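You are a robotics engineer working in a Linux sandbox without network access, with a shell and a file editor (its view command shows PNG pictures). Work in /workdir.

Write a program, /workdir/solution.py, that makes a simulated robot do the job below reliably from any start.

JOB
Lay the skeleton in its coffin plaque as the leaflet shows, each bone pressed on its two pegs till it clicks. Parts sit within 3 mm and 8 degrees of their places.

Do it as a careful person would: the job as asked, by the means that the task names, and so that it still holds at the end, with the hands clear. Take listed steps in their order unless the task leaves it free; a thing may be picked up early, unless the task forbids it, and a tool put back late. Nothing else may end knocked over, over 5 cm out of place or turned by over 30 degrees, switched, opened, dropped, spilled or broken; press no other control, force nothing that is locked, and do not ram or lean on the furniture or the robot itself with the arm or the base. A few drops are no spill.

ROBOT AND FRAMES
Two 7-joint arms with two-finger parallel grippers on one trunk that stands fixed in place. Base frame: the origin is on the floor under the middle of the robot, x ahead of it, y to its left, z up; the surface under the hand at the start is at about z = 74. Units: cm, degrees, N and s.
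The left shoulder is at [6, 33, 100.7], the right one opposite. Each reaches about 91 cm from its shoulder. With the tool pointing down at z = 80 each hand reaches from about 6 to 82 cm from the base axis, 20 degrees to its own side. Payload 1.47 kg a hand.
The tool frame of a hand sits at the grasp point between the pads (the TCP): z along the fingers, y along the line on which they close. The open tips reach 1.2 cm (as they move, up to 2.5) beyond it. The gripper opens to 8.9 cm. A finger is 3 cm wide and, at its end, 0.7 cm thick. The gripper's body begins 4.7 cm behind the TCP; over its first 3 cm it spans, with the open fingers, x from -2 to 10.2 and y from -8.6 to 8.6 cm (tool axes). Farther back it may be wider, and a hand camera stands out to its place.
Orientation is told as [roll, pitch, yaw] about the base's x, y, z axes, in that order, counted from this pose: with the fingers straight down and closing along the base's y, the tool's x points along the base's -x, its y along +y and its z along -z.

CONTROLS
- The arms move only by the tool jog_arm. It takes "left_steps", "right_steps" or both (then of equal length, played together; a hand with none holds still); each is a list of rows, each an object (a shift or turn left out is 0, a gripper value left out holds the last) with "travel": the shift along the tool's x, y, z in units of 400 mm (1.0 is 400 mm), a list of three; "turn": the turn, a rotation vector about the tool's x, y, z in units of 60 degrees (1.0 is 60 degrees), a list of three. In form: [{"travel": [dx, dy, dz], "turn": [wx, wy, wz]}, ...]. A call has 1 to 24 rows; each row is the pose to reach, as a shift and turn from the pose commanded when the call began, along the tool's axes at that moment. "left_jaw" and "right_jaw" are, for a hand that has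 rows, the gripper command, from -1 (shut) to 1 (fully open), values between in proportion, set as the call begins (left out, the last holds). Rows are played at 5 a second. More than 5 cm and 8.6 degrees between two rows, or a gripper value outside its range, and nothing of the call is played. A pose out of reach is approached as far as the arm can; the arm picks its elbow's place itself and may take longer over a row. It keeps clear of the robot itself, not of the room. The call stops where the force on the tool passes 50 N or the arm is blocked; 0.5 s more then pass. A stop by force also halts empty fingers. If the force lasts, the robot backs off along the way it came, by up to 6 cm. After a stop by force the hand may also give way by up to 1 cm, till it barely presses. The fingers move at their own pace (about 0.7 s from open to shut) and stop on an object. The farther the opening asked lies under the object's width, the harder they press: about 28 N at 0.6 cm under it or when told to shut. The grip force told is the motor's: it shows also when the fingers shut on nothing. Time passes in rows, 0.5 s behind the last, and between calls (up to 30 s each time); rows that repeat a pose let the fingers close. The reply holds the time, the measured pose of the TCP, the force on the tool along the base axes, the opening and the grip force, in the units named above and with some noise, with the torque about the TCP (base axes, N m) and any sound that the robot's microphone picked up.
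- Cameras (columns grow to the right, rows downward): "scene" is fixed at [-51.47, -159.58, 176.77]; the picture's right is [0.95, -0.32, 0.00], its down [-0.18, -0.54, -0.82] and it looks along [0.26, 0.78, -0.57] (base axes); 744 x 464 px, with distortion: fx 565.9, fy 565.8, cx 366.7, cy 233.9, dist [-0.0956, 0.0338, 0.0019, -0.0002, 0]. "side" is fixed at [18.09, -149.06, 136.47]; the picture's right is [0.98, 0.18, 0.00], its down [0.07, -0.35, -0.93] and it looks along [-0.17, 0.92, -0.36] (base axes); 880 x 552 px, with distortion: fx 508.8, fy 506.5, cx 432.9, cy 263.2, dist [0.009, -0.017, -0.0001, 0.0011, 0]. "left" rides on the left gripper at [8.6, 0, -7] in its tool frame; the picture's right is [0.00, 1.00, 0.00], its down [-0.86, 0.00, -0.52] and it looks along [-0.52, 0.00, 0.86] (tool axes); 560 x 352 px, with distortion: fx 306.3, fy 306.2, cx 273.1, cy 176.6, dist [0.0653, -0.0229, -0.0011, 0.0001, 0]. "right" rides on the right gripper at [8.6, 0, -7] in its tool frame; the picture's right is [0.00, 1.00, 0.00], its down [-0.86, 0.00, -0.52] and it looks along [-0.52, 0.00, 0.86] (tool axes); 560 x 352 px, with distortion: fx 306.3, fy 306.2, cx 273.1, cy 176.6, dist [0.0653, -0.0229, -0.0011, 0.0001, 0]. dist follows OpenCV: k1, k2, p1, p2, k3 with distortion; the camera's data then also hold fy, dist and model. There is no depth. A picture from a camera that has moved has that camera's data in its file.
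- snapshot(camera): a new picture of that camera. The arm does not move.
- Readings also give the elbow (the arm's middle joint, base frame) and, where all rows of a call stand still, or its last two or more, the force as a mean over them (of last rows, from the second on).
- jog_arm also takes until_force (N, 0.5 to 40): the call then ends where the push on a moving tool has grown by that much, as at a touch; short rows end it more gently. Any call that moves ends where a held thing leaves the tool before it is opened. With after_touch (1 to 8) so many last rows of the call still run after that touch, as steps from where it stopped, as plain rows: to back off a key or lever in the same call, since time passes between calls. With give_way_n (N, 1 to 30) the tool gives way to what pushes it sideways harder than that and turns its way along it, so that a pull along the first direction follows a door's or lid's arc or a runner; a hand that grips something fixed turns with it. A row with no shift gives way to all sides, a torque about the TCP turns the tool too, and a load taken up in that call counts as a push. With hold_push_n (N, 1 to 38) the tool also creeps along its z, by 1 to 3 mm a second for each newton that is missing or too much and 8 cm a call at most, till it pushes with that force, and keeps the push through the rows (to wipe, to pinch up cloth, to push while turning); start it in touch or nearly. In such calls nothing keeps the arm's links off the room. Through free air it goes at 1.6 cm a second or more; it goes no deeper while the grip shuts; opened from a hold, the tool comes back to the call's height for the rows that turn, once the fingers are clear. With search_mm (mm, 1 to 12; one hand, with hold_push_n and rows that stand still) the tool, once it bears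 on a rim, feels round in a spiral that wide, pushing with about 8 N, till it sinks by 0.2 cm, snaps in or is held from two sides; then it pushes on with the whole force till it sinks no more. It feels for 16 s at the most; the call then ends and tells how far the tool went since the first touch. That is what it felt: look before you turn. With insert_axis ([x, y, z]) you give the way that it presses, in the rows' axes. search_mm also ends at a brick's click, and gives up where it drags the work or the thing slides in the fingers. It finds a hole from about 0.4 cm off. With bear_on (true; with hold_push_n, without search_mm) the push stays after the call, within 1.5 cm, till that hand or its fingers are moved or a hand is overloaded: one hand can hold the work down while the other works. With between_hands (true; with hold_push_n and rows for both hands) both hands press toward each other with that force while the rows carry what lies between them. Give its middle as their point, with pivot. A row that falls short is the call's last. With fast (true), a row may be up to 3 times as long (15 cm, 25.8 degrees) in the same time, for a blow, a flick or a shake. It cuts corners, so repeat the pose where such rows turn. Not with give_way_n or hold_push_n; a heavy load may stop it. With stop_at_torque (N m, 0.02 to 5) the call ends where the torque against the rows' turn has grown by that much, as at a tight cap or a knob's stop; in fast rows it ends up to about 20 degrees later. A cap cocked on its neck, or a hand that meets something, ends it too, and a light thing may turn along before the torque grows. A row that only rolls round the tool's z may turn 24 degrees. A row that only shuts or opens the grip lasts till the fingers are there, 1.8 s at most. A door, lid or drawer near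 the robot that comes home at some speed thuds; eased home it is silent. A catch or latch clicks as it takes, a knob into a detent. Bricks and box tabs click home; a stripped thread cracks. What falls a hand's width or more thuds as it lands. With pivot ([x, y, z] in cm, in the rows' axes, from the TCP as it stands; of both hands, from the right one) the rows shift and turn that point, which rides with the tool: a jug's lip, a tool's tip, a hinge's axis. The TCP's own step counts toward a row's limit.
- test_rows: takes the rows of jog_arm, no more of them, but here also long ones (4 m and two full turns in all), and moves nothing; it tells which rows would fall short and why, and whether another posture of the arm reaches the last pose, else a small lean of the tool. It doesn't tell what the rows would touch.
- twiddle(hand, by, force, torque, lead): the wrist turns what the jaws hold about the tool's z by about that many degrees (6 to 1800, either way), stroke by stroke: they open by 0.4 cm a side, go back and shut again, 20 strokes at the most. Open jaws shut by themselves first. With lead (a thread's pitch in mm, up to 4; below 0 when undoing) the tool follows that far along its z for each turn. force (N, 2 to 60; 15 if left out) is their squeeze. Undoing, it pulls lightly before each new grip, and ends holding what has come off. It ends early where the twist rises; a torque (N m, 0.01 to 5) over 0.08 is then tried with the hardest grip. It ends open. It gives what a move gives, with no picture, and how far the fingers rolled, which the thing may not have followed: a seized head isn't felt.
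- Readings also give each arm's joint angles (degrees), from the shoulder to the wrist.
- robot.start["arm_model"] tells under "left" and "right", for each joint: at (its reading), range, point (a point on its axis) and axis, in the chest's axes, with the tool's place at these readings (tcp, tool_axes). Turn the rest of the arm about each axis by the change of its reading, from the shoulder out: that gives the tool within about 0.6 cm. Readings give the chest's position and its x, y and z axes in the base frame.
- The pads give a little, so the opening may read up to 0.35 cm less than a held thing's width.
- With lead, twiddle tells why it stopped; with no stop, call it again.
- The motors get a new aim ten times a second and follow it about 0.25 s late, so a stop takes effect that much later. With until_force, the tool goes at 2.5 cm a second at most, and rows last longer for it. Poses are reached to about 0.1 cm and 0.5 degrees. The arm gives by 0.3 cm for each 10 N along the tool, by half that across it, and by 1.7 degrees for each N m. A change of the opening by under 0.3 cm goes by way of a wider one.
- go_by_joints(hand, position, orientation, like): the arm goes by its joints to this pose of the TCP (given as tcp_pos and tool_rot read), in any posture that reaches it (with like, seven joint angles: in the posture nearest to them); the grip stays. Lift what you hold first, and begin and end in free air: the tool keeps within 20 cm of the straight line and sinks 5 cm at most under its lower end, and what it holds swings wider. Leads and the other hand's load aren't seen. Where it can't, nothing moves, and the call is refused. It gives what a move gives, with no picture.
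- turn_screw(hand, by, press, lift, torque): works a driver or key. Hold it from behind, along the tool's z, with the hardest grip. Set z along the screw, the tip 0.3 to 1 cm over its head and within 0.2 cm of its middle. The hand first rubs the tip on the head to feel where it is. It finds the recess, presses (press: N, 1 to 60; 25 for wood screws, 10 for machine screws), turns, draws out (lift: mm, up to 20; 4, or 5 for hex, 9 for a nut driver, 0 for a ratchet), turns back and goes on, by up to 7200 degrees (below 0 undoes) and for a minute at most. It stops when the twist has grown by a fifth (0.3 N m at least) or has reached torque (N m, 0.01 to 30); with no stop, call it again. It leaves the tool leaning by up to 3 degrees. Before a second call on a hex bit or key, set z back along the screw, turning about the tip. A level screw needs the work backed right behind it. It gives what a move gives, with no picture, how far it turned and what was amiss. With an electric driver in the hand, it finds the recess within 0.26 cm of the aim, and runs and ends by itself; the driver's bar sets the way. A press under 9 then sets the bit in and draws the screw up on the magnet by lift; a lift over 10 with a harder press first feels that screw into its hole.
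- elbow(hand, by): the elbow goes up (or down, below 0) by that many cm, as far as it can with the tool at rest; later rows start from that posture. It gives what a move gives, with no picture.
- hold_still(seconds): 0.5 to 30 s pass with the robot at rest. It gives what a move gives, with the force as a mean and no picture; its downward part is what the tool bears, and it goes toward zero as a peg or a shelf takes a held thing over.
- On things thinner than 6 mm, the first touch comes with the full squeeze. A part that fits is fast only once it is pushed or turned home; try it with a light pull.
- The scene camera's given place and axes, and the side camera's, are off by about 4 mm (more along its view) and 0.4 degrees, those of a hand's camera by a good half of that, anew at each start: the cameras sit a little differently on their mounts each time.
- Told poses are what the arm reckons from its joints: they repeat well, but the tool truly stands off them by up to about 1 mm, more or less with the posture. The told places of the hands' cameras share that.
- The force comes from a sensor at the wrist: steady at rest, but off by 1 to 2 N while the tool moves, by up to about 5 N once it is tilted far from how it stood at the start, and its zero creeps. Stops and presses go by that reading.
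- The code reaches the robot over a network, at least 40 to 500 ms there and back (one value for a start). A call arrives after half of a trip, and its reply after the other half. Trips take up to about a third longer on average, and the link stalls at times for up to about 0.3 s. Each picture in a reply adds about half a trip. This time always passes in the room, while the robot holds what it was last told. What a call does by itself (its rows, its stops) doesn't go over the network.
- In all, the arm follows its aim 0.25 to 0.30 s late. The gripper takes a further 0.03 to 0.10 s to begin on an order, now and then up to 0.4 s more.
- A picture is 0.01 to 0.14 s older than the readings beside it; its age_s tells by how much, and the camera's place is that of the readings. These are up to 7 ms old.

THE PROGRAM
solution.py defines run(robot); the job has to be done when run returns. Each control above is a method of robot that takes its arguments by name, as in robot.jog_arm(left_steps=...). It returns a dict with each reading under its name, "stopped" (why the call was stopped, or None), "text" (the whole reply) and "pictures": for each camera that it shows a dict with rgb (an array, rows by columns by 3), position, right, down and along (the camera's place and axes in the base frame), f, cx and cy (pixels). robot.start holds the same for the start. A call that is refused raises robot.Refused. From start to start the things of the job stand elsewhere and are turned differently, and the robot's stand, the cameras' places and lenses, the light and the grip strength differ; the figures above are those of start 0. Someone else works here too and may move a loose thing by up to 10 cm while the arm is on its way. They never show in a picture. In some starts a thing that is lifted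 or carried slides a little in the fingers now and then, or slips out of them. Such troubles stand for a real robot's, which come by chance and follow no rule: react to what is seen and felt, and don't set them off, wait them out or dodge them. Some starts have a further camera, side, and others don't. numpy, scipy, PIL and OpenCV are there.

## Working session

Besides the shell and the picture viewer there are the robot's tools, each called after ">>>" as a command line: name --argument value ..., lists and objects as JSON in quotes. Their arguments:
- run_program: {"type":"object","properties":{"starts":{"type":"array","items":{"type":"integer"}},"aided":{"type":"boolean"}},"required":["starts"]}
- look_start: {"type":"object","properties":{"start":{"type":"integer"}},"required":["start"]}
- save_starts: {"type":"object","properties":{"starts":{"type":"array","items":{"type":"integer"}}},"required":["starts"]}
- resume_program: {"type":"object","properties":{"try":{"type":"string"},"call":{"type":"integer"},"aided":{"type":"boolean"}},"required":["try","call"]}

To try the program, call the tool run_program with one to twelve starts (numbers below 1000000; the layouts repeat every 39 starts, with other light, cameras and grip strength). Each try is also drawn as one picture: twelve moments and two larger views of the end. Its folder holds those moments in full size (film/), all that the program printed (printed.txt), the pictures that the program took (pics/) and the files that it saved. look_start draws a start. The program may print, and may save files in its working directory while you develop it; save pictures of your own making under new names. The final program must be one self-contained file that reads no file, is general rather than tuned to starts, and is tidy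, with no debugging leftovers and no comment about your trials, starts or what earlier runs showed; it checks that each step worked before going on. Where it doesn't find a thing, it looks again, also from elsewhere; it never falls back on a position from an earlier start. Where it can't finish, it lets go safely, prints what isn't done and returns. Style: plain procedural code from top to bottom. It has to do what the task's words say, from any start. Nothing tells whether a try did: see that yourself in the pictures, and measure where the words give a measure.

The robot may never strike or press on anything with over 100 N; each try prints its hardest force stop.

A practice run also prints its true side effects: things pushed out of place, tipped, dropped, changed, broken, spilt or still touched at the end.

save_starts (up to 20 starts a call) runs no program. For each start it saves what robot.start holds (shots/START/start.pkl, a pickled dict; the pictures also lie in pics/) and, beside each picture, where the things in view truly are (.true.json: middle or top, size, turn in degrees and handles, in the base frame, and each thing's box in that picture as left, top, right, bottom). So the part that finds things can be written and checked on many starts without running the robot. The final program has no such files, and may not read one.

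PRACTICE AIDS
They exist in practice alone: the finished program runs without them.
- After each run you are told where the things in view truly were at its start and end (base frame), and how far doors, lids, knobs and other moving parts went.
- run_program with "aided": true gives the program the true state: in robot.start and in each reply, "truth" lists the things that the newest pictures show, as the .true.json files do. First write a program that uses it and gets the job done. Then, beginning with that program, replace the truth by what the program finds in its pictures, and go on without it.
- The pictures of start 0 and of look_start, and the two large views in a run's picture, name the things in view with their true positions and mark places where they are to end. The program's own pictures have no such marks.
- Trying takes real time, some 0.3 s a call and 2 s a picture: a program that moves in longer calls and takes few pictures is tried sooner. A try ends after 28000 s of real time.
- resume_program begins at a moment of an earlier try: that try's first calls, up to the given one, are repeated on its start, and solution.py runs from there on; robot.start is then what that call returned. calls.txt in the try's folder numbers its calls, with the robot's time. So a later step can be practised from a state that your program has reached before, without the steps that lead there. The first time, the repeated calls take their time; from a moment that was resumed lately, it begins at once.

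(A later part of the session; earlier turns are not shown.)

```bash
cd /workdir && wc -l src/*.py && cat src/a_model.py src/b_vision.py
```

```text
  122 src/a_model.py
  333 src/b_vision.py
  206 src/c_motion.py
  463 src/d_task.py
   44 src/z_dev.py
 1168 total
"""Lay the flat skeleton in its coffin plaque, bone by bone in the leaflet's order.

Lengths are in cm and angles in degrees. A part's own frame has x to its right and y toward the
skeleton's head. A tool pose is [x, y, z, azimuth, lean]: the camera side of the hand faces the
azimuth, and the fingers lean that way from the vertical.
"""
from functools import lru_cache

import cv2
import numpy as np
from scipy import ndimage
from scipy.optimize import least_squares
from scipy.spatial.transform import Rotation

# ------------------------------------------------------------------------------------ the kit

BONE_THICKNESS = 1.1
HOLE_RADIUS = 0.23
PLAQUE_THICKNESS = 1.2
PEG_HEIGHT = 0.8
PEG_MIDDLE = PLAQUE_THICKNESS + 0.35
PURPLE_FACE = np.array([(4.25, 13.6), (8.3, 6.1), (4.6, -13.6), (-4.6, -13.6), (-8.3, 6.1), (-4.25, 13.6)])
LEAFLET_SLOPE = 1.8


def oval(x, y, half_width, half_height):
    angles = np.linspace(0, 2 * np.pi, 48, endpoint=False)
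    return list(zip(x + half_width * np.cos(angles), y + half_height * np.sin(angles)))


def long_bone(length, slit, waist):
    knob, hole = length / 2 - 0.55, length / 2 - 0.8
    reach = hole - (0.58 if slit > 0.1 else 0.6)
    return dict(face=[(0.55, [(0.4, knob)]), (0.55, [(0.4, -knob)]),
                      (0, [(0, knob), (0.62, knob), (0.62, -knob), (0, -knob)])],
                marks=[(slit, [(0, reach), (0, -reach)])],
                holes=[(0, hole), (0, -hole)], size=(1.9, length), waist=waist, reversible=True)


# Faces and printed marks are lists of (rounding, points) and are mirrored in x. "waist" is the y at
# which the fingers bear on the bone.
BONES = {
    "ribcage": dict(
        face=[(0.15, [(0, 2.45), (1.88, 2.45), (2.26, 1.33), (2.26, -0.33), (1.72, -1.8), (0.65, -1.56), (0, -1.56)]),
              (0.15, [(0, -1.5), (0.56, -1.5), (0.46, -2.45), (0, -2.45)])],
        marks=[(0.115, stroke) for y, tip in ((1.8, 1.84), (1.0, 2.05), (0.21, 2.05), (-0.58, 1.84))
               for stroke in ([(0.5, y), (1.24, y + 0.08)], [(1.24, y + 0.08), (tip, y - 0.24)])],
        holes=[(0, 1.9), (0, -1.2)], size=(4.8, 5.2), waist=0.3, reversible=False),
    "skull": dict(
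        face=[(0, oval(0, 0.37, 2.1, 1.83)), (0.3, [(0, 0), (0.95, 0), (0.95, -1.9), (0, -1.9)])],
        marks=[(0.16, [p, q]) for p, q in zip(oval(0.9, 0.3, 0.45, 0.45), np.roll(oval(0.9, 0.3, 0.45, 0.45), 1, 0))]
        + [(0, [(0, -0.42), (0.3, -1.0), (0, -1.0)]), (0.04, [(0, -1.6), (1.0, -1.6)]),
           (0.04, [(0.235, -1.3), (0.235, -1.9)]), (0.04, [(0.7, -1.3), (0.7, -1.9)])],
        holes=[(0.9, 0.3), (-0.9, 0.3)], size=(4.2, 4.4), waist=0.37, reversible=False),
    "pelvis": dict(
        face=[(0.15, [(0, 0.65), (1.02, 0.76), (2.0, 1.22), (2.55, 0.95), (2.55, -0.08), (1.6, -0.74),
                      (0.98, -1.21), (0, -0.85)])],
        marks=[(0, oval(0.8, -0.49, 0.29, 0.4))],
        holes=[(1.8, 0.41), (-1.8, 0.41)], size=(5.4, 2.7), waist=0.35, reversible=False),
    "thigh": long_bone(5.0, 0.045, -1.15),
    "shin": long_bone(4.2, 0.15, -1.35),
    "foot": dict(
        face=[(0.7, [(0, 0.7)]), (0, [(0, 0.8), (0.69, 0.8), (1.0, -1.0), (0, -1.0)]),
              (0.35, [(0.66, -1.05)]), (0.35, [(0, -1.05)])],
        marks=[(0.035, [(0.33, -0.7), (0.33, -1.2)])],
        holes=[(0, 0.8), (0, -0.4)], size=(2.0, 2.8), waist=-0.9, reversible=False),
    "upper arm": long_bone(3.7, 0.045, -1.3),
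    "forearm": long_bone(3.1, 0.15, -1.1),
    "hand": dict(
        face=[(0.4, [(0, 1.03), (0.55, 1.03), (0.55, 0), (0, 0)]), (0.22, [(0.73, 0.3), (0.9, -0.66)]),
              (0.23, [(0.38, 0), (0.46, -1.06)]), (0.23, [(0, 0), (0, -1.16)])],
        marks=[(0.035, [(0.59, -0.15), (0.68, -0.8)]), (0.035, [(0.2, -0.42), (0.23, -1.1)])],
        holes=[(0, 0.9), (0, 0.0)], size=(2.2, 2.8), waist=-0.55, reversible=False),
}

# The leaflet's steps 2 to 10: a bone and the places of its middle on the plaque.
STEPS = [("ribcage", [(0, 5.5)]), ("skull", [(0, 10.6)]), ("pelvis", [(0, 1.29)]),
         ("thigh", [(-1.9, -2.8), (1.9, -2.8)]), ("shin", [(-1.9, -7.7), (1.9, -7.7)]),
         ("foot", [(-1.9, -11.5), (1.9, -11.5)]), ("upper arm", [(-5.3, 5.7), (5.3, 5.7)]),
         ("forearm", [(-5.3, 2.0), (5.3, 2.0)]), ("hand", [(-5.3, -1.35), (5.3, -1.35)])]
SLOTS = [(kind, place) for kind, places in STEPS for place in places]

# ---------------------------------------------------------------------------------- geometry


def wrap(angle):
    return (angle + 180) % 360 - 180


def heading(angle):
    return np.array([np.cos(np.radians(angle)), np.sin(np.radians(angle)), 0.0])


def frame_of(position, axes):
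    frame = np.eye(4)
    frame[:3, :3], frame[:3, 3] = axes, position
    return frame


def flat_frame(x, y, z, yaw):
    return frame_of([x, y, z], np.column_stack([heading(yaw), heading(yaw + 90), [0, 0, 1]]))


def nudged(frame, change):
    """The frame after a shift and a turn (a rotation vector in degrees) along its own axes."""
    return frame @ frame_of(change[:3], Rotation.from_rotvec(change[3:], degrees=True).as_matrix())


def yaw_of(frame):
    return np.degrees(np.arctan2(frame[1, 0], frame[0, 0]))


def place(frame, points):
    """Points of a frame (with two or three coordinates) in the frame that it is given in."""
    points = np.asarray(points, float)
    return points @ frame[:3, :points.shape[-1]].T + frame[:3, 3]


def pegs_of(slot):
    kind, middle = slot
    return np.add(BONES[kind]["holes"], middle)

# ----------------------------------------------------------------------------------- pictures


def prepare(picture, mount):
    """A picture with its camera's frame, corrected by the mount's error, and its brightness."""
    u, _, vt = np.linalg.svd(np.column_stack([picture["right"], picture["down"], picture["along"]]))
    told = frame_of(picture["position"], u @ vt)
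    rgb = picture["rgb"].astype(np.float32)
    paleness = (rgb[..., 1] + np.minimum(rgb[..., 1], rgb[..., 2])) / 2
    return dict(rgb=rgb, told=told, frame=nudged(told, mount), light=np.log(paleness + 8),
                focal=np.array([picture["f"], picture.get("fy", picture["f"])]),
                centre=np.array([picture["cx"], picture["cy"]]), dist=np.array(picture.get("dist", np.zeros(5))))


def project(view, points, camera=None):
    local = place(np.linalg.inv(view["frame"] if camera is None else camera), points)
    depth = np.maximum(local[..., 2], 1e-3)
    x, y = np.clip(local[..., 0] / depth, -1.3, 1.3), np.clip(local[..., 1] / depth, -1.3, 1.3)
    k1, k2, p1, p2, k3 = view["dist"]
    r2 = x * x + y * y
    gain = 1 + r2 * (k1 + r2 * (k2 + r2 * k3))
    bent = np.stack([x * gain + 2 * p1 * x * y + p2 * (r2 + 2 * x * x),
                     y * gain + p1 * (r2 + 2 * y * y) + 2 * p2 * x * y], -1)
    return bent * view["focal"] + view["centre"]


def in_picture(view, points, border=2):
    pixels = project(view, points)
    return ((pixels >= border) & (pixels <= np.array(view["rgb"].shape[1::-1]) - 1 - border)).all(-1)


def pixel_size(view, point):
    """How many cm a pixel spans at the point."""
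    return place(np.linalg.inv(view["frame"]), point)[2] / view["focal"][0]


def sample(view, layer, points):
    pixels = project(view, points).astype(np.float32)
    return cv2.remap(layer, pixels, None, cv2.INTER_LINEAR, borderMode=cv2.BORDER_REPLICATE)


def grid(low, high, step):
    """Points (x, y) from low to high, with y down the rows and x along the columns."""
    counts = np.round(np.subtract(high, low) / step).astype(int) + 1
    return np.stack(np.meshgrid(low[0] + step * np.arange(counts[0]), low[1] + step * np.arange(counts[1])), -1)


def blur(image, sigma):
    return cv2.GaussianBlur(image.astype(np.float32), (0, 0), sigma)


def disc(radius):
    size = 2 * int(round(radius)) + 1
    return cv2.getStructuringElement(cv2.MORPH_ELLIPSE, (size, size))


def warmth(rgb):
    """Above zero for wood and pegs, near zero for white, below zero for purple."""
    return np.log((rgb[..., 0] + 8) / (rgb[..., 2] + 8))


def is_purple(rgb):
    return (np.log((rgb[..., 2] + 8) / (rgb[..., 1] + 8)) > 0.1) & (warmth(rgb) < 0.1)


# ------------------------------------------------------------------------------- finding bones

DRAWING_HALF, DRAWING_STEP = 3.6, 0.02
DETAIL = 0.3


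@lru_cache(maxsize=None)
def drawing(kind):
    """A bone from above: its shade, its shade without the print, and the distance from its outline."""
    size = int(round(2 * DRAWING_HALF / DRAWING_STEP)) + 1

    def paint(shapes):
        image = np.zeros((size, size), np.uint8)
        for rounding, points in shapes:
            one = np.zeros_like(image)
            cv2.fillPoly(one, [np.round((np.array(points) + DRAWING_HALF) / DRAWING_STEP).astype(np.int32)], 1)
            image |= cv2.distanceTransform(1 - one, cv2.DIST_L2, cv2.DIST_MASK_PRECISE) <= rounding / DRAWING_STEP
        return (image | image[:, ::-1]) > 0

    face = paint(BONES[kind]["face"])
    holes = paint([(HOLE_RADIUS, [hole]) for hole in BONES[kind]["holes"]])
    blank = np.where(holes, 0.25, np.where(face, 1.0, 0.45))
    outside = (ndimage.distance_transform_edt(~face) - ndimage.distance_transform_edt(face)) * DRAWING_STEP
    return np.where(paint(BONES[kind]["marks"]), 0.3, blank), blank, outside


def look_up(image, points):
    index = ((np.asarray(points) + DRAWING_HALF) / DRAWING_STEP).astype(np.float32)
    return cv2.remap(image.astype(np.float32), index, None, cv2.INTER_LINEAR, borderMode=cv2.BORDER_REPLICATE)


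@lru_cache(maxsize=None)
def soft_drawing(kind, softness, printed=True):
    return np.log(blur(drawing(kind)[0 if printed else 1], softness / DRAWING_STEP))


def detail(image, mask, step):
    """What is left inside the mask when slow changes of the light are taken out, scaled to length one."""
    fine = (image - blur(image * mask, DETAIL / step) / (blur(mask, DETAIL / step) + 1e-6))[mask]
    return fine / (np.linalg.norm(fine) + 1e-6)


def fit_bone(view, kind, frame, margin=0.25, free=(0, 1, 5), printed=True):
    """Move the frame of a bone's top face until its drawing fits the picture. Gives frame and likeness.

    The drawing counts up to the margin beyond the outline; free lists the parts of the shift and turn
    that may change."""
    step = max(round(float(pixel_size(view, frame[:3, 3])), 2), 0.04)
    half = np.ceil((np.array(BONES[kind]["size"]) / 2 + 0.4) / step) * step
    points = grid(-half, half, step)
    mask = look_up(drawing(kind)[2], points) < margin
    wanted = detail(look_up(soft_drawing(kind, step, printed), points), mask, step)
    unit = np.array([step, step, 2 * step, 40 * step, 40 * step, 30 * step])

    def misfit(pose):
        return detail(sample(view, view["light"], place(pose, points)), mask, step) - wanted

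    error = misfit(frame)
    for _ in range(12 if free else 0):
        probes = np.diag(unit / 2)[list(free)]
        slopes = np.column_stack([misfit(nudged(frame, probe)) - misfit(nudged(frame, -probe)) for probe in probes])
        move = np.clip(np.linalg.lstsq(slopes, -error, rcond=None)[0], -1.5, 1.5)
        trials = [nudged(frame, 2 * gain * move @ probes) for gain in (0.5, 1, 2)]
        errors = [misfit(trial) for trial in trials]
        best = int(np.argmin([e @ e for e in errors]))
        if errors[best] @ errors[best] > error @ error - 1e-4:
            break
        frame, error = trials[best], errors[best]
    return frame, 1 - error @ error / 2


SEARCH_STEP = 0.15


@lru_cache(maxsize=None)
def search_patterns(kind):
    """For every tenth degree of turn: the yaw, the bone's pattern and its mask."""
    half = np.ceil((np.hypot(*BONES[kind]["size"]) / 2 + 0.2) / SEARCH_STEP) * SEARCH_STEP
    points = grid((-half, -half), (half, half), SEARCH_STEP)
    shade = soft_drawing(kind, SEARCH_STEP)
    shade = shade - blur(shade, DETAIL / DRAWING_STEP)
    patterns = []
    for yaw in range(0, 180 if BONES[kind]["reversible"] else 360, 10):
        local = place(flat_frame(0, 0, 0, -yaw), points)[..., :2]
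        mask = (look_up(drawing(kind)[2], local) < 0.3).astype(np.float32)
        pattern = look_up(shade, local) * mask
        patterns.append((yaw, pattern / np.linalg.norm(pattern), mask))
    return patterns


def find_bones(view, low, high, height, kinds=tuple(BONES)):
    """The bones whose top faces lie at that height between the corners low and high, best first."""
    points = place(flat_frame(0, 0, height, 0), grid(low, high, SEARCH_STEP))
    seen = in_picture(view, points, border=8)
    if not seen.any():
        return []
    rows, columns = np.nonzero(seen)
    window = np.s_[max(rows.min() - 8, 0):rows.max() + 9, max(columns.min() - 8, 0):columns.max() + 9]
    points, seen = points[window], seen[window]
    smoothing = max(0.7 * SEARCH_STEP / pixel_size(view, points[seen].mean(0)), 0.5)
    light = sample(view, blur(view["light"], smoothing), points)
    fine = light - blur(light, DETAIL / SEARCH_STEP)
    fine /= np.sqrt(blur(fine * fine, 2.0) + 0.03 ** 2)
    scores, yaws = np.zeros((2, len(kinds)) + fine.shape, np.float32)
    for index, kind in enumerate(kinds):
        for yaw, pattern, mask in search_patterns(kind):
            score = cv2.filter2D(fine, -1, pattern) / np.sqrt(cv2.filter2D(fine * fine, -1, mask) + 0.1 * mask.sum())
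            yaws[index][score > scores[index]] = yaw
            scores[index] = np.maximum(scores[index], score)
    best = scores.max(0) * seen
    peaks = np.argwhere((best == ndimage.maximum_filter(best, 15)) & (best > 0.47))
    found = []
    for row, column in sorted(peaks, key=lambda peak: -best[tuple(peak)])[:24]:
        near = np.s_[max(row - 6, 0):row + 7, max(column - 6, 0):column + 7]
        fits = []
        for index in np.argsort([-score[near].max() for score in scores])[:3]:
            if fits and (fits[0]["likeness"] < 0.6 or scores[index][near].max() < 0.7 * best[row, column]):
                break
            at = np.unravel_index(scores[index][near].argmax(), scores[index][near].shape)
            for turn in (0, 180) if kinds[index] in ("foot", "hand") else (0,):
                frame, likeness = fit_bone(view, kinds[index], flat_frame(*points[near][at], yaws[index][near][at] + turn))
                fits.append(dict(kind=kinds[index], frame=frame, likeness=likeness))
        found.append(max(fits, key=lambda fit: fit["likeness"]))
    bones = []
    for bone in sorted(found, key=lambda fit: -fit["likeness"]):
        if bone["likeness"] > 0.68 and not any(covers(other, bone["frame"][:3, 3], 0.6) for other in bones):
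            bones.append(bone)
    return bones


def distance_from(bone, points):
    """How far the points lie outside the bone's outline, seen from above."""
    local = place(np.linalg.inv(bone["frame"]), np.reshape(points, (1, -1, 3)))[..., :2]
    beyond = np.linalg.norm(np.maximum(np.abs(local) - DRAWING_HALF, 0), axis=-1)
    return (look_up(drawing(bone["kind"])[2], local) + beyond)[0]


def covers(bone, point, margin):
    return distance_from(bone, point)[0] < margin


# ------------------------------------------------------------------ finding the plaque and pegs


def outside_plaque(points):
    """How far points of the plaque's frame lie outside its purple face (below zero: inside)."""
    edges = np.roll(PURPLE_FACE, -1, 0) - PURPLE_FACE
    outward = np.column_stack([-edges[:, 1], edges[:, 0]]) / np.linalg.norm(edges, axis=1)[:, None]
    return (np.asarray(points)[..., :2] @ outward.T - (PURPLE_FACE * outward).sum(1)).max(-1)


def purple_votes(view):
    """1 where the picture is purple, -1 where it is not, and 0 where it is too dark to tell."""
    rgb = blur(view["rgb"], 0.8)
    return np.where(is_purple(rgb), 1.0, np.where(rgb.max(-1) > 40, -1.0, 0.0)).astype(np.float32)


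def plaque_pattern(points):
    outside = outside_plaque(points)
    return (np.where(outside < 0, 1.0, -1.0) * (np.abs(outside) < 2.0)).astype(np.float32)


def find_plaque(views, table):
    """The plaque's frame (on the table) by its purple outline, or None."""
    height = table + PLAQUE_THICKNESS
    votes = [purple_votes(view) for view in views]

    def vote_at(points):
        each = [sample(view, vote, points) * in_picture(view, points) for view, vote in zip(views, votes)]
        return np.clip(np.sum(each, 0), -1, 1).astype(np.float32)

    points = place(flat_frame(0, 0, height, 0), grid((10, -70), (110, 70), 0.6))
    vote = vote_at(points)
    local = grid((-16.8, -16.8), (16.8, 16.8), 0.6)
    best = (0, None)
    for yaw in range(0, 360, 4):
        pattern = plaque_pattern(place(flat_frame(0, 0, 0, -yaw), local))
        _, score, _, (column, row) = cv2.minMaxLoc(cv2.filter2D(vote, -1, pattern / np.abs(pattern).sum()))
        if score > best[0]:
            best = (score, flat_frame(*points[row, column], yaw))
    if best[0] < 0.45:
        return None
    frame = best[1]
    local = grid((-10, -15), (10, 15), 0.15)
    pattern = plaque_pattern(local) * (np.abs(outside_plaque(local)) < 1.0)
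    for step in (0.4, 0.4, 0.2, 0.2, 0.1, 0.1, 0.05):
        for change in np.diag([step, step, 0, 0, 0, 4 * step])[[0, 1, 5]]:
            frame = max((nudged(frame, change * sign) for sign in (0, 1, -1)),
                        key=lambda trial: (vote_at(place(trial, local)) * pattern).sum())
    return nudged(frame, [0, 0, -PLAQUE_THICKNESS, 0, 0, 0])


def find_pegs(view, plaque, pegs, leeway):
    """Look for the pegs within the leeway of where the plaque's frame puts them.

    Gives the numbers of those that are seen, and where they are seen, in that frame."""
    step = 0.06
    points = grid((-8.4, -14.4), (8.4, 14.4), step)
    world = place(nudged(plaque, [0, 0, PEG_MIDDLE, 0, 0, 0]), points)
    rgb = sample(view, blur(view["rgb"], 0.6), world)
    orange = (rgb[..., 0] - rgb[..., 2]) / (rgb[..., 0] + rgb[..., 2] + 20)
    bumps = cv2.morphologyEx(orange, cv2.MORPH_TOPHAT, disc(0.45 / step))
    around = blur(is_purple(rgb), 0.45 / step)
    bumps *= in_picture(view, world) & (around > 0.4)
    smooth = np.minimum(blur(bumps, 0.15 / step), 0.3)
    shifts = grid((-leeway, -leeway), (leeway, leeway), 0.1).reshape(-1, 1, 2)
    best = (0, pegs)
    for turn in np.linspace(-3, 3, 13) * leeway if len(pegs) > 4 else [0]:
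        trials = place(flat_frame(0, 0, 0, turn), pegs)[:, :2] + shifts
        scores = cv2.remap(smooth, ((trials - points[0, 0]) / step).astype(np.float32), None, cv2.INTER_LINEAR).sum(1)
        if scores.max() > best[0]:
            best = (scores.max(), trials[scores.argmax()])
    numbers, seen = [], []
    for number, start in enumerate(best[1]):
        column, row = np.round((start - points[0, 0]) / step).astype(int)
        near = np.s_[max(row - 13, 0):row + 14, max(column - 13, 0):column + 14]
        spot, peak = start, 0
        for _ in range(4):
            values = bumps[near] * (np.linalg.norm(points[near] - spot, axis=-1) < 0.42)
            peak = values.max(initial=0)
            weights = np.clip(values, 0.25 * peak, 0.6 * peak) - 0.25 * peak + 1e-9
            spot = (points[near] * weights[..., None]).sum((0, 1)) / weights.sum()
        if peak > 0.1 and np.linalg.norm(spot - start) < 0.35 and (values > 0.4 * peak).sum() * step ** 2 > 0.07 \
                and in_picture(view, place(plaque, [*spot, PEG_MIDDLE]), border=12):
            numbers.append(number)
            seen.append(spot)
    return np.array(numbers, int), np.reshape(seen, (-1, 2))


def fit_plaque(plaque, pegs, seen, weights):
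    """The plaque's frame that puts the pegs where they are seen, and what is left over at each peg."""
    def left_over(change):
        return place(flat_frame(change[0], change[1], 0, change[2]), pegs)[:, :2] - seen

    fit = least_squares(lambda change: np.append(left_over(change) * weights[:, None], 0.04 * change[2]),
                        [*np.median(seen - pegs, 0), 0], loss="soft_l1", f_scale=0.04)
    return nudged(plaque, [fit.x[0], fit.x[1], 0, 0, 0, fit.x[2]]), np.linalg.norm(left_over(fit.x), axis=1)


# --------------------------------------------------------------------------- finding the leaflets

MAP_LOW, MAP_HIGH, MAP_STEP = np.array([10.0, -70.0]), np.array([110.0, 70.0]), 0.5


def map_leaflets(views, table, plaque):
    """How high the standing leaflets reach over each spot of the table; they lean away from the robot."""
    points = place(flat_frame(0, 0, table, 0), grid(MAP_LOW, MAP_HIGH, MAP_STEP))
    from_plaque = outside_plaque(place(np.linalg.inv(plaque), points))
    paper, wood = np.zeros((2,) + from_plaque.shape, bool)
    for view in views:
        rgb = sample(view, blur(view["rgb"], 1.0), points)
        seen = in_picture(view, points) & (from_plaque > 1.5)
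        table_top = seen & (from_plaque < 22) & (warmth(rgb) > 0.2)
        if table_top.sum() < 400:
            continue
        green = np.percentile(rgb[table_top][:, 1], 70)
        usual = np.median(warmth(rgb[table_top & (rgb[..., 1] > 0.8 * green)]))
        paper |= seen & (warmth(rgb) < 0.45 * usual) & (rgb[..., 1] > 0.9 * green)
        wood |= seen & (warmth(rgb) > 0.75 * usual) & (rgb[..., 1] > 0.6 * green)
    labels, _ = ndimage.label(ndimage.binary_closing(paper & ~wood))
    sheets = np.zeros(paper.shape, np.uint8)
    for label, (rows, columns) in enumerate(ndimage.find_objects(labels), 1):
        cells = np.argwhere(labels == label)[:, ::-1].astype(np.int32)
        if (rows.stop - rows.start) * MAP_STEP > 9 and points[0, columns.stop - 1, 0] > plaque[0, 3] + 12:
            cv2.fillConvexPoly(sheets, cv2.convexHull(cells), 1)
    behind = np.maximum.accumulate(sheets, axis=1) & ~ndimage.binary_opening(wood, iterations=2)
    return np.minimum(LEAFLET_SLOPE * MAP_STEP * np.cumsum(behind, axis=1), 30) * behind
```

```bash
cd /workdir && cat src/c_motion.py src/z_dev.py build.py
```

```text
# -------------------------------------------------------------------------------- the two arms

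SIDE = {"left": 1, "right": -1}
CAMERA_IN_TOOL = np.array([8.6, 0.0, -7.0])
CAMERA_TILT = 31.0
FULL_OPENING = 8.89
NATURAL_POSTURE = [0, 0, 0, 90, 0, 90, 0]
TOOL_DOWN = np.diag([-1.0, 1.0, -1.0])
HAND_HULL = np.array([(x, y, z) for x in (7.0, 10.2) for y in (-2, 2) for z in (-5.2, -8.8)]
                     + [(x, y, z) for x in (-3, 3) for y in (-7.5, -4, 0, 4, 7.5) for z in (-4.7, -9, -14)]
                     + [(x, y, z) for x in (-1.5, 1.5) for y in (-3.5, 0, 3.5) for z in (0, -2.5)])


def shoulder(hand):
    return np.array([6.0, 33.0 * SIDE[hand], 100.7])


def outward(hand, point):
    """The azimuth from the arm's shoulder to the point."""
    return np.degrees(np.arctan2(point[1] - shoulder(hand)[1], point[0] - shoulder(hand)[0]))


def tool_frame(pose):
    ahead, lean = heading(pose[3]), np.radians(pose[4])
    up = np.array([0.0, 0.0, 1.0])
    return frame_of(pose[:3], np.column_stack([ahead * np.cos(lean) + up * np.sin(lean), heading(pose[3] - 90),
                                               ahead * np.sin(lean) - up * np.cos(lean)]))


def pose_of(hand, frame):
    """The pose nearest to a tool frame, with its azimuth on the turn that the wrist can reach."""
    azimuth, centre = np.degrees(np.arctan2(frame[0, 1], -frame[1, 1])), outward(hand, frame[:3, 3])
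    return np.array([*frame[:3, 3], centre + wrap(azimuth - centre), np.degrees(np.arctan2(frame[2, 0], -frame[2, 2]))])


def pose_with(hand, tool_point, point, azimuth, lean):
    """The pose that brings a point of the tool to a point of the room."""
    frame = tool_frame([0, 0, 0, azimuth, lean])
    return pose_of(hand, frame_of(np.asarray(point) - place(frame, tool_point), frame[:3, :3]))


def raised(pose, height, back=0.0):
    return pose + [*(-back * heading(pose[3])[:2]), height, 0, 0]


def finger_corner(opening):
    """The fingers' lowest corner when they lean; their linkage carries them forward as they shut."""
    return np.array([-1.5, 0.0, np.sqrt(5.5 ** 2 - (opening / 2 - 0.9) ** 2) - 3.0])


def measured_frame(job, hand):
    turn = Rotation.from_euler("xyz", job["now"][hand + "_tool_rot"], degrees=True).as_matrix()
    return frame_of(job["now"][hand + "_tcp_pos"], turn @ TOOL_DOWN)


def measured_pose(job, hand):
    return pose_of(hand, measured_frame(job, hand))


def opening_of(job, hand):
    return job["now"][hand + "_gripper_width"]


def can_stand(job, hand, pose, slack=0.0):
    """Whether the arm reaches the pose with the hand clear of the leaflets."""
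    frame = tool_frame(pose)
    to_wrist = place(frame, [0, 0, -24.7]) - shoulder(hand)
    along = to_wrist @ frame[:3, 2]
    stretch = np.hypot(along, np.sqrt(to_wrist @ to_wrist - along ** 2) - 7.6)
    if not 20 - 4 * slack < stretch < 63.3 + slack or abs(pose[3] - outward(hand, pose)) > 145 + 15 * slack \
            or pose[1] * SIDE[hand] < -27 - 3 * slack:
        return False
    hull = place(frame, HAND_HULL)
    cells = np.clip(np.round((hull[:, :2] - MAP_LOW) / MAP_STEP), 0, (MAP_HIGH - MAP_LOW) / MAP_STEP).astype(int)
    paper = job["leaflets"][cells[:, 1], cells[:, 0]]
    return bool(np.all((paper == 0) | (hull[:, 2] > job["table"][hand] + paper + 1.0 - 1.5 * slack)))


def in_steps(poses, step):
    """The straight lines through the poses, cut into rows."""
    rows = []
    for start, end in zip(poses, poses[1:]):
        count = max(np.linalg.norm((end - start)[:3]) / step, np.linalg.norm((end - start)[3:]) / 7.5, 1)
        rows += list(np.linspace(start, end, int(np.ceil(count)) + 1)[1:])
    return rows


def glide(job, hand, poses, opening=None, pause=0, step=4.5, until_force=None):
    """Move in straight lines through the poses. True if nothing stopped the hand."""
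    path = in_steps([measured_pose(job, hand), *poses], step)
    path += [path[-1]] * pause
    options = {} if until_force is None else {"until_force": until_force}
    if opening is not None:
        options[hand + "_jaw"] = float(np.clip(2 * opening / FULL_OPENING - 1, -1, 1))
    for part in np.array_split(path, np.ceil(len(path) / 22)):
        start = np.linalg.inv(measured_frame(job, hand))
        steps = [start @ tool_frame(pose) for pose in part]
        rows = [{"travel": (frame[:3, 3] / 40).tolist(),
                 "turn": (Rotation.from_matrix(frame[:3, :3]).as_rotvec(degrees=True) / 60).tolist()} for frame in steps]
        job["now"] = job["robot"].jog_arm(**{hand + "_steps": rows}, **options)
        job["heard"] += str(job["now"].get("heard") or "")
        if job["now"]["stopped"]:
            return False
    return True


def set_fingers(job, hand, opening):
    glide(job, hand, [measured_pose(job, hand)], opening=opening, pause=2)


def settle(job, hand, pose, tolerance):
    """Repeat the move until the fingertips stand within the tolerance of their place, seen from above."""
    tips = [0, 0, 2.0]
    for _ in range(5):
        if np.linalg.norm((place(measured_frame(job, hand), tips) - place(tool_frame(pose), tips))[:2]) < tolerance:
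            return
        glide(job, hand, [pose])


def feel_down(job, hand, pose, force):
    """Sink slowly toward the pose until the push reaches the force. True at a touch."""
    return not glide(job, hand, [pose], step=0.15, until_force=force)


def route(job, hand, start, goal):
    """Poses that lead from start to goal within reach and round the leaflets, or None."""
    def drawn_in(pose, by):
        return pose - [np.clip(pose[0] - 42, 0, by), 0, 0, 0, 0]

    distances = (0, 8, 16, 28)
    for first, last in sorted(((a, b) for a in distances for b in distances), key=sum):
        poses = [drawn_in(start, first)] * (first > 0) + [drawn_in(goal, last)] * (last > 0) + [goal]
        if all(can_stand(job, hand, pose, slack=0.9) for pose in in_steps([start, *poses], 2.5)):
            return poses
    return None


def rest_pose(hand):
    return np.array([36.0, 38.0 * SIDE[hand], 99.0, 0.0, 5.0])


def take_posture(job, hand, pose):
    """Go to a pose in free air with the elbow up and every joint far from its limits."""
    turn = Rotation.from_matrix(tool_frame(pose)[:3, :3] @ TOOL_DOWN).as_euler("xyz", degrees=True)
    try:
        job["now"] = job["robot"].go_by_joints(hand=hand, position=pose[:3].tolist(), orientation=turn.tolist(),
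                                               like=NATURAL_POSTURE)
    except job["robot"].Refused:
        return False
    return not job["now"]["stopped"]


def is_at(job, hand, pose):
    error = measured_pose(job, hand) - pose
    return np.linalg.norm(error[:3]) < 0.6 and np.linalg.norm(error[3:]) < 2.5


def park(job, hand):
    """Lift the hand off the work and take it to its own side."""
    here = measured_pose(job, hand)
    above = raised(here, max(job["table"][hand] + 7.5 - here[2], 0))
    rest = rest_pose(hand)
    glide(job, hand, [above] + (route(job, hand, above, rest) or [raised(above, 8) - [12, 0, 0, 0, 0], rest]))
    joints = np.abs(job["now"][hand + "_joint angles"])
    if max(joints[0], joints[2], joints[4]) > 110 or not is_at(job, hand, rest):
        take_posture(job, hand, rest)
    job["working"] = None


def travel(job, hand, goal, opening=None):
    """Go to a pose over the table, after the other arm has made room. True on arrival."""
    if job["working"] not in (None, hand):
        park(job, job["working"])
    for attempt in range(3):
        job["working"] = hand
        poses = route(job, hand, measured_pose(job, hand), goal)
        before = opening_of(job, hand)
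        if poses:
            glide(job, hand, poses, opening=opening)
            if is_at(job, hand, goal):
                return True
        log("travel short", hand, attempt, goal, poses is not None, measured_pose(job, hand), job["now"]["stopped"], job["now"][hand + "_joint angles"])  # dev
        if opening is None and opening_of(job, hand) < before - 0.5:
            return False
        if attempt == 1 or not poses:
            park(job, hand)
            take_posture(job, hand, rest_pose(hand))
    return False


def take_picture(job, hand):
    return prepare(job["robot"].snapshot(camera=hand)["pictures"][hand], job["mount"][hand])


def look_at(job, hand, point, distance, turn=0.0, leans=(25, 35, 45, 55, 15)):
    """A picture from that distance with the point a little above its middle, or None."""
    for extra in (0, 5, 10):
        for lean in leans:
            azimuth = outward(hand, point) + turn
            tilt = np.radians(lean - CAMERA_TILT + 6)
            ray = np.sin(tilt) * heading(azimuth) - [0, 0, np.cos(tilt)]
            pose = pose_with(hand, CAMERA_IN_TOOL, point - (distance + extra) * ray, azimuth, lean)
            if pose[2] > job["table"][hand] + 6.5 and can_stand(job, hand, pose):
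                return take_picture(job, hand) if travel(job, hand, pose) else None
    return None



# ---- dev only
import pickle as _pk, time as _tm
_DEV = {"n": 0, "truth": None, "lines": []}
_NM={'flat skeleton ribcage':'ribcage','flat skeleton skull':'skull','flat skeleton pelvis':'pelvis','thigh bone':'thigh','shin bone':'shin','flat skeleton foot':'foot','upper arm bone':'upper arm','forearm bone':'forearm','flat skeleton hand':'hand'}
def _f(a):
    if isinstance(a,(np.ndarray,)): return str(np.round(a.astype(float),2).tolist())
    if isinstance(a,(float,np.floating)): return "%.2f"%a
    if isinstance(a,dict): return " ".join("%s=%s"%(k,_f(v)) for k,v in a.items())
    if isinstance(a,(list,tuple)): return "["+",".join(_f(v) for v in a)+"]"
    return str(a)
def log(*a):
    with open("log.txt","a") as f: f.write("#%d "%_DEV["n"]+" ".join(_f(x) for x in a)+"\n")
class _Wrap:
    def __init__(s,r,job): s.r=r; s.start=r.start; s.Refused=r.Refused; s.job=job
    def __getattr__(s,name):
        def call(**kw):
            try: out=getattr(s.r,name)(**kw)
            except s.r.Refused as e: log("REFUSED",name,str(e)); raise
            _DEV["n"]+=1
            if name=="snapshot":
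                _DEV["truth"]=out.get("truth")
                j=s.job
                _pk.dump(dict(picture=out["pictures"][kw["camera"]],hand=kw["camera"],truth=out.get("truth"),now={k:v for k,v in j["now"].items() if k not in("pictures","truth")},mount=j["mount"][kw["camera"]],table=dict(j["table"]),plaque=j["plaque"],seated=list(j["seated"])),open("v%04d.pkl"%_DEV["n"],"wb"))
            else:
                extra=[l for l in out["text"].split("\n") if not l.startswith(("left","right","chest","time")) and "as much as was asked" not in l and l!="heard: snap"]
                if extra: log("NOTE",name,extra)
            return out
        return call
def dev_wrap(robot,job): return _Wrap(robot,job)
def dev_survey(job,paper,views):
    pts=place(flat_frame(0,0,74,0),grid(MAP_LOW,MAP_HIGH,MAP_STEP))
    st=np.array([np.where(in_picture(v,pts)[...,None],sample(v,v["rgb"],pts),0) for v in views]).max(0)
    st[...,0]=np.where(paper>0,255,st[...,0]); st[...,1]=np.where(paper>0,st[...,1]*0.6,st[...,1])
    cv2.imwrite("leaflets.png",st.transpose(1,0,2)[::-1,::-1,::-1].astype(np.uint8))
def dev_held(tag,job,hand,view,kind,guess,frame,likeness):
    d=np.linalg.inv(guess)@frame
    f1=fit_bone(view,kind,guess)[0]; d1=np.linalg.inv(frame)@f1
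    f6,l6=fit_bone(view,kind,frame,free=(0,1,2,3,5)); d6=np.linalg.inv(frame)@f6
    t=[x for x in _DEV["truth"] or [] if _NM.get(x["name"])==kind and np.linalg.norm(x["centre"][:2]-frame[:2,3])<2]
    tr=[(np.array(x["centre"])+[0,0,0.55]-frame[:3,3]).round(2).tolist()+[round(wrap(2*(x["yaw"]-yaw_of(frame)))/2),x["tilt"]] for x in t]
    log(tag,kind,"like",likeness,"moved",d[:2,3],yaw_of(d),"outline",d1[:2,3],yaw_of(d1),"free",d6[:3,3],Rotation.from_matrix(d6[:3,:3]).as_rotvec(degrees=True)[0],l6,"w",opening_of(job,hand),"true",tr)
    _pk.dump(dict(tag=tag,kind=kind,guess=guess,frame=frame),open("h%04d.pkl"%_DEV["n"],"wb"))
import sys,glob
dev=len(sys.argv)<2 or sys.argv[1]!='final'
s=''.join(open(f).read() for f in sorted(glob.glob('src/[a-y]_*.py')))
if dev: s+=open('src/z_dev.py').read()
else: s=''.join(l for l in s.splitlines(True) if not l.rstrip().endswith('# dev'))
open('solution.py','w').write(s); compile(s,'solution.py','exec'); print(len(s.splitlines()),'lines')
```

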